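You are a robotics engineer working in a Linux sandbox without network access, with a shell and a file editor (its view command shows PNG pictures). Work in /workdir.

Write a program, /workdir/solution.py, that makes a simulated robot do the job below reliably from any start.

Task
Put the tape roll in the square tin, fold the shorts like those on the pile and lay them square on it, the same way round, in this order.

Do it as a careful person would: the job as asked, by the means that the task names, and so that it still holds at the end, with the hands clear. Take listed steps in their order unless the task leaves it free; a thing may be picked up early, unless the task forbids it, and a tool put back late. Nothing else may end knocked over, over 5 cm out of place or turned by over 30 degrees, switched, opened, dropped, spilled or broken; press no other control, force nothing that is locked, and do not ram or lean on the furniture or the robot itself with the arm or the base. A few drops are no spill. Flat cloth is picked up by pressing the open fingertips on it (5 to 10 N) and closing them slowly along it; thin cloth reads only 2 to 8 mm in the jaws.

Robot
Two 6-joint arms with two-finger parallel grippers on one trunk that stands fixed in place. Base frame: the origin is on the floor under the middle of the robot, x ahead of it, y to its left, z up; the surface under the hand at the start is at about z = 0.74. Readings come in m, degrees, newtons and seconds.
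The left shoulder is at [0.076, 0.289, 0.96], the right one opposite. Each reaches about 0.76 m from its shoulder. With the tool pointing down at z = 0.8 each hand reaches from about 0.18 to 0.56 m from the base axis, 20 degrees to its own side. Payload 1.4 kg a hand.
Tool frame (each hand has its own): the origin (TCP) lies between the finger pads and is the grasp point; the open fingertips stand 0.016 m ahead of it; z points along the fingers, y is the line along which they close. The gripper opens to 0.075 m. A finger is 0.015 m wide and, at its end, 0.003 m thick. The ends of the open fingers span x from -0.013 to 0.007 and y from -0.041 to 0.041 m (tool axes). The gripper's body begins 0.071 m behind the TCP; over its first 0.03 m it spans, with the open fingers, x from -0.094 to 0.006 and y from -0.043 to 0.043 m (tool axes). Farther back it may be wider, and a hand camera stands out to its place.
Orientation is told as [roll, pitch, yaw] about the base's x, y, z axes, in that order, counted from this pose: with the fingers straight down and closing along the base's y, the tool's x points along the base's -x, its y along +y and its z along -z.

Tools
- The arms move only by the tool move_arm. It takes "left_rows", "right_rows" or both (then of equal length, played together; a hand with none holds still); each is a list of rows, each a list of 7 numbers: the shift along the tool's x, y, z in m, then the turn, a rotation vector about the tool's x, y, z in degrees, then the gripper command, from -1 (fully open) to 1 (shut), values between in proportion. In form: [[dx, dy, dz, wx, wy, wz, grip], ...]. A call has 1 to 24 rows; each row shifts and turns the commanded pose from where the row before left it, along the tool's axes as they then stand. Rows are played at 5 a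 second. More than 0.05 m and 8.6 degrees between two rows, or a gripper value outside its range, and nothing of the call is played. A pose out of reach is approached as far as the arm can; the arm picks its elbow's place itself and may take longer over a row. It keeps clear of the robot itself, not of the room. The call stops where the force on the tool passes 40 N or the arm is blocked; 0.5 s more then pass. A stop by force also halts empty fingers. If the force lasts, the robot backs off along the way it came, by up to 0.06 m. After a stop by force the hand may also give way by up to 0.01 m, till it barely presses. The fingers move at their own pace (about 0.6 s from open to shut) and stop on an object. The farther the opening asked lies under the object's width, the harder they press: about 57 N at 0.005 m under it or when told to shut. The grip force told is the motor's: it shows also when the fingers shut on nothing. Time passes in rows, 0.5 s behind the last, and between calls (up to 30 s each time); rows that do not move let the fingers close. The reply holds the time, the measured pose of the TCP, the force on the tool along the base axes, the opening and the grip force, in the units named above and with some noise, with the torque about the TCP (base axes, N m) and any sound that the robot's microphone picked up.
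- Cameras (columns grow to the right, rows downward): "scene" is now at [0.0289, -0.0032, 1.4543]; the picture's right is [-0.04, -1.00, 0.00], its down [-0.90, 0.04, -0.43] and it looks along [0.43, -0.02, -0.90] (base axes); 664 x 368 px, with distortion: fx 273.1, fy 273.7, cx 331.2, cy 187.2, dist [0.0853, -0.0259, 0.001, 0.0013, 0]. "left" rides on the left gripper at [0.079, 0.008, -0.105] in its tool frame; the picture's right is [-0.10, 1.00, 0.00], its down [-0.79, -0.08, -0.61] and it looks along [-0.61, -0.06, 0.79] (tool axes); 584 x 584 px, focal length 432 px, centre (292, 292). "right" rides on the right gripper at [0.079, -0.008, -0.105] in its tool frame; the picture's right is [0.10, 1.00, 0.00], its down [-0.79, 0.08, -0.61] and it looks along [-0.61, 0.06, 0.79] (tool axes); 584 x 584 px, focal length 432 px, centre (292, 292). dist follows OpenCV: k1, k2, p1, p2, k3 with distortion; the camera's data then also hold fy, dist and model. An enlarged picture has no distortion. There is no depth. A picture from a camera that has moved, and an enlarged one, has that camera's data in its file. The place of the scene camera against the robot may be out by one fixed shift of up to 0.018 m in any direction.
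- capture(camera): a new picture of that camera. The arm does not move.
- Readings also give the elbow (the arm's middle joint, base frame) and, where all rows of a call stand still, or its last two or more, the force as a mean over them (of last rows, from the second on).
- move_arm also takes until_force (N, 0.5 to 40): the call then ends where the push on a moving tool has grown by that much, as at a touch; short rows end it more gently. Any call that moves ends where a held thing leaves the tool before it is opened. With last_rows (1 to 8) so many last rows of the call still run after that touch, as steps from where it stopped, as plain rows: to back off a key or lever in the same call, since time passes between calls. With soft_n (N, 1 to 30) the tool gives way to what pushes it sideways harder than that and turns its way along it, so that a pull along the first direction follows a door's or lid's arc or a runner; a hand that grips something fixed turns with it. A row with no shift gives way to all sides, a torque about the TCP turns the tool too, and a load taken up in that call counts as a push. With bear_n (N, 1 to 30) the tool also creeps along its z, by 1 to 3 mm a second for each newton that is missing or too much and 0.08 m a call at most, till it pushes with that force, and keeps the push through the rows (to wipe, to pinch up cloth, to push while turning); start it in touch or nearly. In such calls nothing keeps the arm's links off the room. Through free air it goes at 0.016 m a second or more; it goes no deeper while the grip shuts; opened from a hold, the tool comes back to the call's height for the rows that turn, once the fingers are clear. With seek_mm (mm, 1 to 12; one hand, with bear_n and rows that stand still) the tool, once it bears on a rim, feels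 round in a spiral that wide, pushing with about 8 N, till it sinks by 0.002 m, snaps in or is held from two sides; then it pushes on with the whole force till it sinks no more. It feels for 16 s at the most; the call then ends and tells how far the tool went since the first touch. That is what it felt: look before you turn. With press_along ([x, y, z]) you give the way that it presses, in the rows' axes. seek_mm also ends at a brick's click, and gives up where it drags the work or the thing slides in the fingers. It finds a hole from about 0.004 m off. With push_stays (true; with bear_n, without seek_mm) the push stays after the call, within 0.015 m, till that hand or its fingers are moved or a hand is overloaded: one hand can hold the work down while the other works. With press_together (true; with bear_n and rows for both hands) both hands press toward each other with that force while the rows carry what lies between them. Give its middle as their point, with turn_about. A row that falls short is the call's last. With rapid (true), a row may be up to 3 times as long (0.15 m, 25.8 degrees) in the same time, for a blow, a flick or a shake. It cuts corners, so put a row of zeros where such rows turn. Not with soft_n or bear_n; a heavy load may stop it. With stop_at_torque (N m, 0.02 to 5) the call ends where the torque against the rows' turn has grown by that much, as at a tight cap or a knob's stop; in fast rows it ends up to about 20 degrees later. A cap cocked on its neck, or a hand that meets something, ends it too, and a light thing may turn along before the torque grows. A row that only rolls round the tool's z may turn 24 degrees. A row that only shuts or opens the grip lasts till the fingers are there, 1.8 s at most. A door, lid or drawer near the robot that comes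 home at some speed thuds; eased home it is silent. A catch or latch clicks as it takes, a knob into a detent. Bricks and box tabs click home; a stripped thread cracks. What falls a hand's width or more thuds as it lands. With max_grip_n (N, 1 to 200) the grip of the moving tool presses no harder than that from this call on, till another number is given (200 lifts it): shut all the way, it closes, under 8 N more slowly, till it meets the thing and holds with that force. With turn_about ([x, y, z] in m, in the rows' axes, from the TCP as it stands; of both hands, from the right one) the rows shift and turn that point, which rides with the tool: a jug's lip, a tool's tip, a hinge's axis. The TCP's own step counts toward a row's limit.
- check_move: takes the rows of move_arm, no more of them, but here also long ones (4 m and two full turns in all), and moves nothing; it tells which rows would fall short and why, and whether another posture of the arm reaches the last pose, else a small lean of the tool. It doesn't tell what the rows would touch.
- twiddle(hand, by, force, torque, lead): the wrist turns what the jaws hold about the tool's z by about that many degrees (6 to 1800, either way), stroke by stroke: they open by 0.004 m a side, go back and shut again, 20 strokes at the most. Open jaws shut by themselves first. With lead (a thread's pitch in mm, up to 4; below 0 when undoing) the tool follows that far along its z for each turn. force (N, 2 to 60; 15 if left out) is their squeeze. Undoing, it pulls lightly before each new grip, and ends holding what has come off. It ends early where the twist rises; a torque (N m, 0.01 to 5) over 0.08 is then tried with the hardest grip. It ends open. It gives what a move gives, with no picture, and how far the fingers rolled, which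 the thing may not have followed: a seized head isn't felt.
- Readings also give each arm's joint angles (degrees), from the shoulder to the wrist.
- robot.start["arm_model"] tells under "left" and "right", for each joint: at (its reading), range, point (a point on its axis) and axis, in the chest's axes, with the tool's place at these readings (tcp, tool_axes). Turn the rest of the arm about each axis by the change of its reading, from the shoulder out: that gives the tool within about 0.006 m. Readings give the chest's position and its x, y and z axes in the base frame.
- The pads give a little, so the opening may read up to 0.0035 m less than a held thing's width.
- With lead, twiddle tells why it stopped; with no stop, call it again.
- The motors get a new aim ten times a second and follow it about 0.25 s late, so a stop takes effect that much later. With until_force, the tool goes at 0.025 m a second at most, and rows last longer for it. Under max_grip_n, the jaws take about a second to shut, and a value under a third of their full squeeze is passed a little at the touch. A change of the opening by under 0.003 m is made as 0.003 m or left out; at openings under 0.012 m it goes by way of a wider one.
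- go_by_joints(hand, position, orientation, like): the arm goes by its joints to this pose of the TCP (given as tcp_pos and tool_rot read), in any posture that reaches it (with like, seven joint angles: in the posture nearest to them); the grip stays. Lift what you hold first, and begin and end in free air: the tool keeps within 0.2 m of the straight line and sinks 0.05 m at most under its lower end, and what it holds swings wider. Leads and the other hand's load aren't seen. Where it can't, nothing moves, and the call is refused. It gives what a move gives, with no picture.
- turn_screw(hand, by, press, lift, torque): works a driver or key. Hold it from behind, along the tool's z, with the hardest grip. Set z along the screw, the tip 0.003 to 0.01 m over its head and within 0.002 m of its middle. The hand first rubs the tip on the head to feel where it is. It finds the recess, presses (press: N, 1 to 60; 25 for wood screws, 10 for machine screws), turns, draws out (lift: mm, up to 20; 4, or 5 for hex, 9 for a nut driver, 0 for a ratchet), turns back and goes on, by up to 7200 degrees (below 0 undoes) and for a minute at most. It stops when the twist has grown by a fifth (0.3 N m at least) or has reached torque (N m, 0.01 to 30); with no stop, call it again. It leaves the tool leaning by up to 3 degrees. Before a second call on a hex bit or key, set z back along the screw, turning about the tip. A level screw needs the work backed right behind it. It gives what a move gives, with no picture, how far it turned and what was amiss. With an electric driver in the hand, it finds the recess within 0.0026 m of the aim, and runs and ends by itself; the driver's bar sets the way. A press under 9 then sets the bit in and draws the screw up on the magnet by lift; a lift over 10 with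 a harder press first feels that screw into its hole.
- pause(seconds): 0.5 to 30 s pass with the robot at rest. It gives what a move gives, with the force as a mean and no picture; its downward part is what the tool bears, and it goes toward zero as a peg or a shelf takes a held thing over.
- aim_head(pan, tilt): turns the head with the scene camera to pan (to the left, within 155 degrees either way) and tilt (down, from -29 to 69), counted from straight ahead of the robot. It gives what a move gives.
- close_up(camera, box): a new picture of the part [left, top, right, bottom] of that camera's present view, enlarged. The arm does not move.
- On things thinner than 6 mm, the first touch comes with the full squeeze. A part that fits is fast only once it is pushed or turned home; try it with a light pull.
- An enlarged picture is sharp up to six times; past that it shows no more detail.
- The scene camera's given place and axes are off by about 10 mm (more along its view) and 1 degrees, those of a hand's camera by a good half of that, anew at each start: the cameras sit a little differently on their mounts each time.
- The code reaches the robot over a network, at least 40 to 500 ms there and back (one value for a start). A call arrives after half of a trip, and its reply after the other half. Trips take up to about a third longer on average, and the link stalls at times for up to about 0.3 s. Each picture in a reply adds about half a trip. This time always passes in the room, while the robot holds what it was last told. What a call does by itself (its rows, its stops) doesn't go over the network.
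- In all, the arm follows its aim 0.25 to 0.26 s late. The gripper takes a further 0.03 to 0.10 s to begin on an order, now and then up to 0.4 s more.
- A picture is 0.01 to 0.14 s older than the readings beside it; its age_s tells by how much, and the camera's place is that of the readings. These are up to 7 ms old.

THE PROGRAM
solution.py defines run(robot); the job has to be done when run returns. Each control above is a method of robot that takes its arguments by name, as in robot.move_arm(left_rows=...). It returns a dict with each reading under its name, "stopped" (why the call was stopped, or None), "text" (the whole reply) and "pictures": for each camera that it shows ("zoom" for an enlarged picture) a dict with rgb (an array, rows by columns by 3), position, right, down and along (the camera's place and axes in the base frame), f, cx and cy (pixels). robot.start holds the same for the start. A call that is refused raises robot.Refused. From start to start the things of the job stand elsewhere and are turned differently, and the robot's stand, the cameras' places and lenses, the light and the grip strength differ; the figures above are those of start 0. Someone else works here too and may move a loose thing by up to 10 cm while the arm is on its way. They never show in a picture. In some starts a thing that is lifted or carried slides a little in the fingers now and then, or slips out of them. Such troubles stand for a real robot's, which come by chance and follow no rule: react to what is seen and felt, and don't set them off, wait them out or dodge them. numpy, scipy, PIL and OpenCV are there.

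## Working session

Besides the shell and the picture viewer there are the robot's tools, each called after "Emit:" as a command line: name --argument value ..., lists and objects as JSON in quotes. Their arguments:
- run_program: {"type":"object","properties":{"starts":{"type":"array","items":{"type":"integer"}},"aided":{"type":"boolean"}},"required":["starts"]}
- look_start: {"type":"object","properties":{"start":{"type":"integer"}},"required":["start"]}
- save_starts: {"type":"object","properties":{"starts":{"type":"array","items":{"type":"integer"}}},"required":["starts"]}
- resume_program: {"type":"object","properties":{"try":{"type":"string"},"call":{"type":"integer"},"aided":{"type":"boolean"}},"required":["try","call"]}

Start 0 reads:
time: 0.0
left_tcp_pos: [0.3209, 0.0889, 0.9537]
left_tool_rot: [-0.5, -0.1, -0.2]
left_force: [-0.2, 0.1, -1.2]
left_wrist_torque: [-0.02, 0.07, -0.03]
left_width: 0.0749
left_finger_force: 0.1
left_joint angles: [34.6, 21.6, 0.0, 84.7, 73.3, 89.6, 34.4]
left_elbow: [0.156, 0.234, 1.2052]
right_tcp_pos: [0.354, -0.1694, 0.9532]
right_tool_rot: [0.1, 0.7, -0.1]
right_force: [-0.8, 0.3, 0.2]
right_wrist_torque: [0.0, -0.01, 0.0]
right_width: 0.0749
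right_finger_force: 0.0
right_joint angles: [21.0, 20.7, 0.0, 86.3, 73.7, 89.7, 21.0]
right_elbow: [0.1662, -0.2601, 1.207]
chest position: [-0.0, 0.0, 0.9601]
chest axes: [[1.0, 0.0, 0.0], [0.0, 1.0, 0.0], [0.0, 0.0, 1.0]]
head pan, tilt: [-2.4, 64.8]
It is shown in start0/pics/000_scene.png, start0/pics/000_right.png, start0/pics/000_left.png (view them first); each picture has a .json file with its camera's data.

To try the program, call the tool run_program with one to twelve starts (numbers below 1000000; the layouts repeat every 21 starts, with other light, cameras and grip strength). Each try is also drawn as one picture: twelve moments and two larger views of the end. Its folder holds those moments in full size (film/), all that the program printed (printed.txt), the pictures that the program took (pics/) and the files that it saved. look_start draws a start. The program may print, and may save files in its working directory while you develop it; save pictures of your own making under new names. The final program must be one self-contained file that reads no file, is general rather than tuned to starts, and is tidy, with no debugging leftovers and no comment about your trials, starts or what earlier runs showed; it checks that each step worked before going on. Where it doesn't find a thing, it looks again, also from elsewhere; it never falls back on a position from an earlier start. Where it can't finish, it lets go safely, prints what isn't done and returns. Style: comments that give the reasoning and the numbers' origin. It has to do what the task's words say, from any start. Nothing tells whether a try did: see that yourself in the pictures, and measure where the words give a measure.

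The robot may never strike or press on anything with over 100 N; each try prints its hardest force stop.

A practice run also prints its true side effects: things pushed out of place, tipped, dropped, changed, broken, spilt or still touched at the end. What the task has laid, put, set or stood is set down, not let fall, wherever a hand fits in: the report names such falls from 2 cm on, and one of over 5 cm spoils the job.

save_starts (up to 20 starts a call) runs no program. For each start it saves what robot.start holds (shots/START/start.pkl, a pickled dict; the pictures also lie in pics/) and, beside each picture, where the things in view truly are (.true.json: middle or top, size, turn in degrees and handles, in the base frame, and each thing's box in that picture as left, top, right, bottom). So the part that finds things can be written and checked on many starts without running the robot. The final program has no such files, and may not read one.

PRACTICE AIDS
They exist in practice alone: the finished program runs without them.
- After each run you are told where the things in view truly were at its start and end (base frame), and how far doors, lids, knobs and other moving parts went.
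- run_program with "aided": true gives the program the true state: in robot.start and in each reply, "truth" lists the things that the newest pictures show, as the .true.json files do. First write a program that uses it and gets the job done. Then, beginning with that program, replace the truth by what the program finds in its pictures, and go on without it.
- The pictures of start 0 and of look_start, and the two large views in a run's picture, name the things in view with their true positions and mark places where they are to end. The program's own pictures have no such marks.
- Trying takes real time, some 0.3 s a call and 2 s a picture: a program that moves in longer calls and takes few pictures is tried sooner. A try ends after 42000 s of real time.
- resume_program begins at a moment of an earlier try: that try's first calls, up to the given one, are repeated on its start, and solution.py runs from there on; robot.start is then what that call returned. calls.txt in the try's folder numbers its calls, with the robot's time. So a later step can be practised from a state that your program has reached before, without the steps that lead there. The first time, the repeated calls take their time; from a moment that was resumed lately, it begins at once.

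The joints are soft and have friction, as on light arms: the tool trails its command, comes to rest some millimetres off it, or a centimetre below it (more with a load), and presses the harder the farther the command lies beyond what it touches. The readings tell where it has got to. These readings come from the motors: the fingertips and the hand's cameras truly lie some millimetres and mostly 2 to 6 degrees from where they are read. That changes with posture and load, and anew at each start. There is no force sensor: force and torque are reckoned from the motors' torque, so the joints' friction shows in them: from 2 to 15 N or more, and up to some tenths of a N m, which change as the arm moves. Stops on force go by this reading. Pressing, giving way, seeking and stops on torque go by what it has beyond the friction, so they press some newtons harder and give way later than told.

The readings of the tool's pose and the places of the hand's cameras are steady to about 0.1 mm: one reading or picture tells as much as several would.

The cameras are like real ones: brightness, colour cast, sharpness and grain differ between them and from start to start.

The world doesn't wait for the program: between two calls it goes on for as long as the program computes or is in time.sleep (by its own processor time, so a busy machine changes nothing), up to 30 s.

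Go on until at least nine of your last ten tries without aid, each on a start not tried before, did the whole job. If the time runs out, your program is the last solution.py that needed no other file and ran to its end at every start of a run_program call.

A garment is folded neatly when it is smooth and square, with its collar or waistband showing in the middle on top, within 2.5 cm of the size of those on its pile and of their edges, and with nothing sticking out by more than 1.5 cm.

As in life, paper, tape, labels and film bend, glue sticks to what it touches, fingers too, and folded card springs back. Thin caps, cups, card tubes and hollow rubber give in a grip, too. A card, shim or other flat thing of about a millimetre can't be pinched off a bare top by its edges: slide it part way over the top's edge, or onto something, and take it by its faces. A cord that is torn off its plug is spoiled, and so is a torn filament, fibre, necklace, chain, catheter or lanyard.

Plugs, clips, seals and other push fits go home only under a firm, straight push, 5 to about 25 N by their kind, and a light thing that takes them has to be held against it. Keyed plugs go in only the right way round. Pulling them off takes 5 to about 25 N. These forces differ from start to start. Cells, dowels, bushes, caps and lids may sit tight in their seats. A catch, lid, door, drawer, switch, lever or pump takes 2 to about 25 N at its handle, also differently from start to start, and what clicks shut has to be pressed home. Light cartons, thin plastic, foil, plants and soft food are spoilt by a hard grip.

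```bash
cd /workdir; ls -laR . | head -50; cat start0/pics/*.json; nproc; free -g; python3 -c "import cv2, scipy, numpy; print(cv2.__version__, scipy.__version__, numpy.__version__)"
```

```text
.:
total 16
drwxr-xr-x  4 agent agent 4096 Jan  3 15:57 .
drwxr-xr-x 22 root  root  4096 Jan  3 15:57 ..
drwxr-xr-x  2 agent agent 4096 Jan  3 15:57 pics
drwxr-xr-x  3 agent agent 4096 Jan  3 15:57 start0

./pics:
total 8
drwxr-xr-x 2 agent agent 4096 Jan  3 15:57 .
drwxr-xr-x 4 agent agent 4096 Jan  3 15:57 ..

./start0:
total 12
drwxr-xr-x 3 agent agent 4096 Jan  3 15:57 .
drwxr-xr-x 4 agent agent 4096 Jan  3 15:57 ..
drwxr-xr-x 2 agent agent 4096 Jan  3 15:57 pics

./start0/pics:
total 992
drwxr-xr-x 2 agent agent   4096 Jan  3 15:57 .
drwxr-xr-x 3 agent agent   4096 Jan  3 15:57 ..
-rw-r--r-- 1 agent agent    197 Jan  1  1970 000_left.json
-rw-r--r-- 1 agent agent 317529 Jan  1  1970 000_left.png
-rw-r--r-- 1 agent agent    198 Jan  1  1970 000_right.json
-rw-r--r-- 1 agent agent 341147 Jan  1  1970 000_right.png
-rw-r--r-- 1 agent agent    276 Jan  1  1970 000_scene.json
-rw-r--r-- 1 agent agent 329602 Jan  1  1970 000_scene.png
{"position": [0.2412, 0.096, 1.0572], "right": [0.099, 0.9951, -0.0086], "down": [0.7862, -0.073, 0.6137], "along": [0.6101, -0.0676, -0.7895], "f": 432.0, "cx": 292.0, "cy": 292.0, "age_s": 0.037}{"position": [0.2764, -0.1777, 1.0592], "right": [-0.098, 0.9952, 0.0029], "down": [0.7947, 0.0765, 0.6022], "along": [0.5991, 0.0613, -0.7983], "f": 432.0, "cx": 292.0, "cy": 292.0, "age_s": 0.045}{"position": [0.0289, -0.0032, 1.4543], "right": [-0.0423, -0.9991, 0.0], "down": [-0.9041, 0.0383, -0.4257], "along": [0.4253, -0.018, -0.9049], "f": 273.1, "cx": 331.2, "cy": 187.2, "fy": 273.7, "dist": [0.0853, -0.0259, 0.001, 0.0013, 0], "model": "radial", "age_s":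 0.039}2
               total        used        free      shared  buff/cache   available
Mem:               3           0           3           0           0           3
Swap:              0           0           0
4.12.0 1.16.1 2.3.5
```

View /workdir/start0/pics/000_scene.png

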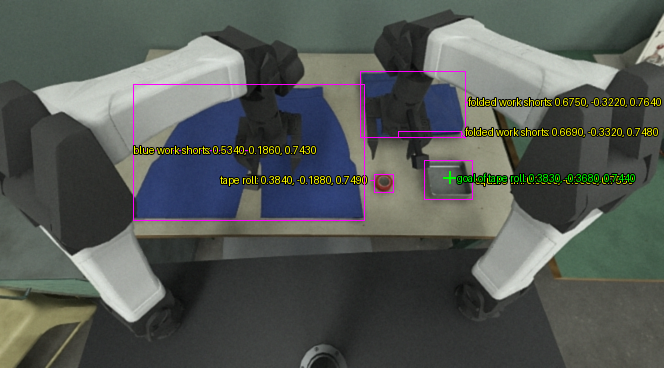

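View /workdir/start0/pics/000_left.png

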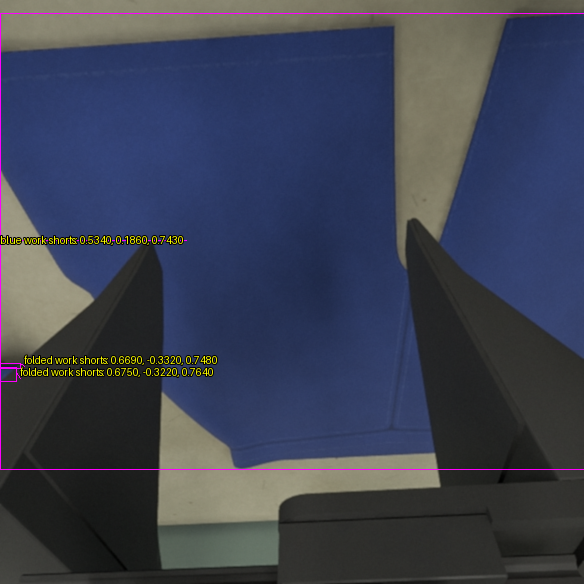

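View /workdir/start0/pics/000_right.png

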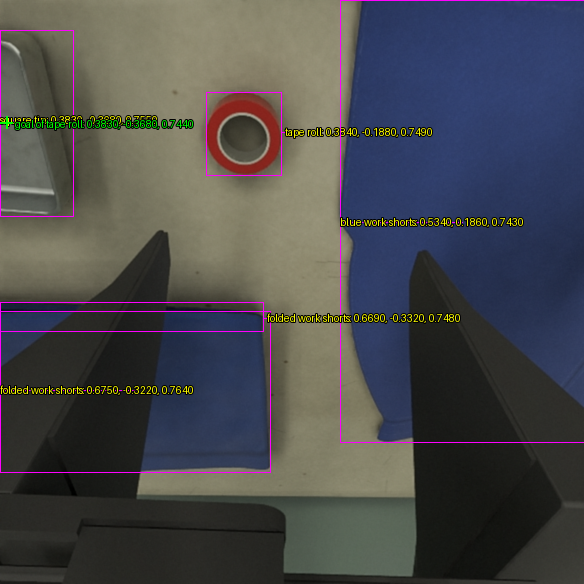

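Emit:
save_starts --starts '[0,1,2,3,4,5,6,7,8,9,10,11,12,13,14,15,16,17,18,19]'

```text
shots/0: start.pkl, pics/000_scene.true.json, pics/000_right.true.json, pics/000_left.true.json
shots/1: start.pkl, pics/000_scene.true.json, pics/000_right.true.json, pics/000_left.true.json
shots/2: start.pkl, pics/000_scene.true.json, pics/000_right.true.json, pics/000_left.true.json
shots/3: start.pkl, pics/000_scene.true.json, pics/000_right.true.json, pics/000_left.true.json
shots/4: start.pkl, pics/000_scene.true.json, pics/000_right.true.json, pics/000_left.true.json
shots/5: start.pkl, pics/000_scene.true.json, pics/000_right.true.json, pics/000_left.true.json
shots/6: start.pkl, pics/000_scene.true.json, pics/000_right.true.json, pics/000_left.true.json
shots/7: start.pkl, pics/000_scene.true.json, pics/000_right.true.json, pics/000_left.true.json
shots/8: start.pkl, pics/000_scene.true.json, pics/000_right.true.json, pics/000_left.true.json
shots/9: start.pkl, pics/000_scene.true.json, pics/000_right.true.json, pics/000_left.true.json
shots/10: start.pkl, pics/000_scene.true.json, pics/000_right.true.json, pics/000_left.true.json
shots/11: start.pkl, pics/000_scene.true.json, pics/000_right.true.json, pics/000_left.true.json
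shots/12: start.pkl, pics/000_scene.true.json, pics/000_right.true.json, pics/000_left.true.json
shots/13: start.pkl, pics/000_scene.true.json, pics/000_right.true.json, pics/000_left.true.json
shots/14: start.pkl, pics/000_scene.true.json, pics/000_right.true.json, pics/000_left.true.json
shots/15: start.pkl, pics/000_scene.true.json, pics/000_right.true.json, pics/000_left.true.json
shots/16: start.pkl, pics/000_scene.true.json, pics/000_right.true.json, pics/000_left.true.json
shots/17: start.pkl, pics/000_scene.true.json, pics/000_right.true.json, pics/000_left.true.json
shots/18: start.pkl, pics/000_scene.true.json, pics/000_right.true.json, pics/000_left.true.json
shots/19: start.pkl, pics/000_scene.true.json, pics/000_right.true.json, pics/000_left.true.json
```

```bash
cd /workdir; ls -R shots | head -30
```

```text
shots:
0
1
10
11
12
13
14
15
16
17
18
19
2
3
4
5
6
7
8
9

shots/0:
pics
start.pkl

shots/0/pics:
000_left.json
000_left.png
000_left.true.json
```

```bash
cd /workdir; cat shots/0/pics/000_scene.true.json; echo; python3 -c "
import pickle
s=pickle.load(open('shots/0/start.pkl','rb'))
for k,v in s.items():
    if k=='pictures':
        for c,p in v.items(): print(c,{a:(b if a!='rgb' else b.shape) for a,b in p.items()})
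    else: print(k,repr(v))
"
python3 -c "
from PIL import Image
for part in range(2):
    im=Image.new('RGB',(664*3,368*4))
    for j,i in enumerate(range(part*10,part*10+10)):
        a=Image.open(f'shots/{i}/pics/000_scene.png'); print(a.size)
        im.paste(a,((j%3)*664,(j//3)*368))
    im.save(f'm{part}.png')
"
```

```text
{"time_s": 0.0, "things": [{"name": "tape roll", "centre": [0.384, -0.188, 0.749], "size": [0.05, 0.05, 0.019], "yaw": -75.0, "tilt": 0, "foot_top_z": [0.74, 0.759], "box": [374, 174, 393, 192]}, {"name": "tin", "top": [0.383, -0.368, 0.744], "size": [0.104, 0.104], "yaw": -93.0}, {"name": "blue work shorts", "centre": [0.534, 0.186, 0.743], "corners": [[0.784, 0.368, 0.751], [0.312, 0.514, 0.747], [0.281, -0.119, 0.746], [0.765, -0.025, 0.747]], "top_z": 0.758, "own_corners": [[0.312, 0.514, 0.747], [0.281, -0.119, 0.746], [0.765, -0.025, 0.747], [0.784, 0.368, 0.751]], "lies_open": 1.0, "neck": [0.776, 0.174, 0.742], "box": [133, 84, 364, 220]}, {"name": "square tin", "centre": [0.383, -0.368, 0.755], "size": [0.11, 0.11, 0.03], "yaw": -93.0, "tilt": 0, "foot_top_z": [0.74, 0.77], "box": [424, 160, 472, 199]}, {"name": "folded work shorts", "centre": [0.675, -0.322, 0.764], "size": [0.317, 0.278, 0.016], "yaw": -88.0, "tilt": 0, "foot_top_z": [0.756, 0.772], "box": [360, 71, 465, 137]}, {"name": "folded work shorts", "centre": [0.669, -0.332, 0.748], "size": [0.317, 0.278, 0.016], "yaw": -90.0, "tilt": 0, "foot_top_z": [0.737, 0.758], "box": [398, 131, 461, 137]}]}
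stopped None
text 'time: 0.0\nleft_tcp_pos: [0.3209, 0.0889, 0.9537]\nleft_tool_rot: [-0.5, -0.1, -0.2]\nleft_force: [-0.2, 0.1, -1.2]\nleft_wrist_torque: [-0.02, 0.07, -0.03]\nleft_width: 0.0749\nleft_finger_force: 0.1\nleft_joint angles: [34.6, 21.6, 0.0, 84.7, 73.3, 89.6, 34.4]\nleft_elbow: [0.156, 0.234, 1.2052]\nright_tcp_pos: [0.354, -0.1694, 0.9532]\nright_tool_rot: [0.1, 0.7, -0.1]\nright_force: [-0.8, 0.3, 0.2]\nright_wrist_torque: [0.0, -0.01, 0.0]\nright_width: 0.0749\nright_finger_force: 0.0\nright_joint angles: [21.0, 20.7, 0.0, 86.3, 73.7, 89.7, 21.0]\nright_elbow: [0.1662, -0.2601, 1.207]\nchest position: [-0.0, 0.0, 0.9601]\nchest axes: [[1.0, 0.0, 0.0], [0.0, 1.0, 0.0], [0.0, 0.0, 1.0]]\nhead pan, tilt: [-2.4, 64.8]'
time 0.0
left_tcp_pos [0.3209, 0.0889, 0.9537]
left_tool_rot [-0.5, -0.1, -0.2]
left_force [-0.2, 0.1, -1.2]
left_wrist_torque [-0.02, 0.07, -0.03]
left_width 0.0749
left_finger_force 0.1
left_joint angles [34.6, 21.6, 0.0, 84.7, 73.3, 89.6, 34.4]
left_elbow [0.156, 0.234, 1.2052]
right_tcp_pos [0.354, -0.1694, 0.9532]
right_tool_rot [0.1, 0.7, -0.1]
right_force [-0.8, 0.3, 0.2]
right_wrist_torque [0.0, -0.01, 0.0]
right_width 0.0749
right_finger_force 0.0
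right_joint angles [21.0, 20.7, 0.0, 86.3, 73.7, 89.7, 21.0]
right_elbow [0.1662, -0.2601, 1.207]
chest position [-0.0, 0.0, 0.9601]
chest axes [[1.0, 0.0, 0.0], [0.0, 1.0, 0.0], [0.0, 0.0, 1.0]]
head pan, tilt [-2.4, 64.8]
scene {'position': array([ 0.0289, -0.0032,  1.4543]), 'right': array([-0.0423, -0.9991,  0.    ]), 'down': array([-0.9041,  0.0383, -0.4257]), 'along': array([ 0.4253, -0.018 , -0.9049]), 'f': 273.1, 'cx': 331.2, 'cy': 187.2, 'fy': 273.7, 'dist': array([ 0.0853, -0.0259,  0.001 ,  0.0013,  0.    ]), 'model': 'radial', 'age_s': 0.039, 'rgb': (368, 664, 3)}
right {'position': array([ 0.2764, -0.1777,  1.0592]), 'right': array([-0.098 ,  0.9952,  0.0029]), 'down': array([0.7947, 0.0765, 0.6022]), 'along': array([ 0.5991,  0.0613, -0.7983]), 'f': 432.0, 'cx': 292.0, 'cy': 292.0, 'age_s': 0.045, 'rgb': (584, 584, 3)}
left {'position': array([0.2412, 0.096 , 1.0572]), 'right': array([ 0.099 ,  0.9951, -0.0086]), 'down': array([ 0.7862, -0.073 ,  0.6137]), 'along': array([ 0.6101, -0.0676, -0.7895]), 'f': 432.0, 'cx': 292.0, 'cy': 292.0, 'age_s': 0.037, 'rgb': (584, 584, 3)}
arm_model {'left': {'at': [34.56, 21.6, 0.0, 84.72, 73.32, 89.62, 34.39], 'range': [[-148.0, 173.0], [-88.0, 118.0], [0.0, 0.0], [2.0, 175.0], [-88.0, 88.0], [2.0, 178.0], [-118.0, 118.0]], 'point': [[0.06, 0.3, -0.0409], [0.0765, 0.2886, 0.0], [0.0765, 0.2886, 0.0], [0.1565, 0.2335, 0.2455], [0.364, 0.0906, 0.2342], [0.3969, 0.0679, 0.1604], [0.3645, 0.09, 0.1249]], 'axis': [[0.0, 0.0, -1.0], [0.5673, 0.8235, 0.0], [0.0, 0.0, 0.0], [0.5673, 0.8235, 0.0], [0.5673, 0.8235, 0.0], [0.8235, -0.5673, 0.0062], [-0.0013, 0.009, 1.0]], 'slides': [False, False, False, False, False, False, False], 'tcp': [0.3206, 0.089, -0.0062], 'tool_axes': [[-1.0, 0.0031, -0.0014], [0.0031, 1.0, -0.009], [0.0013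, -0.009, -1.0]]}, 'right': {'at': [20.96, 20.66, 0.0, 86.29, 73.7, 89.66, 21.01], 'range': [[-148.0, 173.0], [-88.0, 118.0], [0.0, 0.0], [2.0, 175.0], [-88.0, 88.0], [2.0, 178.0], [-118.0, 118.0]], 'point': [[0.06, -0.3, -0.0409], [0.0787, -0.2928, 0.0], [0.0787, -0.2928, 0.0], [0.1656, -0.2595, 0.247], [0.4008, -0.1694, 0.233], [0.4369, -0.1556, 0.1586], [0.3996, -0.1697, 0.1237]], 'axis': [[0.0, 0.0, 1.0], [-0.3577, 0.9338, 0.0], [0.0, 0.0, 0.0], [-0.3577, 0.9338, 0.0], [-0.3577, 0.9338, 0.0], [-0.9338, -0.3577, 0.0113], [-0.0127, 0.0014, -0.9999]], 'slides': [False, False, False, False, False, False, False], 'tcp': [0.354, -0.1695, -0.0067], 'tool_axes': [[-0.9999, 0.0009, 0.0127], [0.001, 1.0, 0.0014], [-0.0127, 0.0014, -0.9999]]}}
(664, 368)
(664, 368)
(664, 368)
(664, 368)
(664, 368)
(664, 368)
(664, 368)
(664, 368)
(664, 368)
(664, 368)
(664, 368)
(664, 368)
(664, 368)
(664, 368)
(664, 368)
(664, 368)
(664, 368)
(664, 368)
(664, 368)
(664, 368)
```

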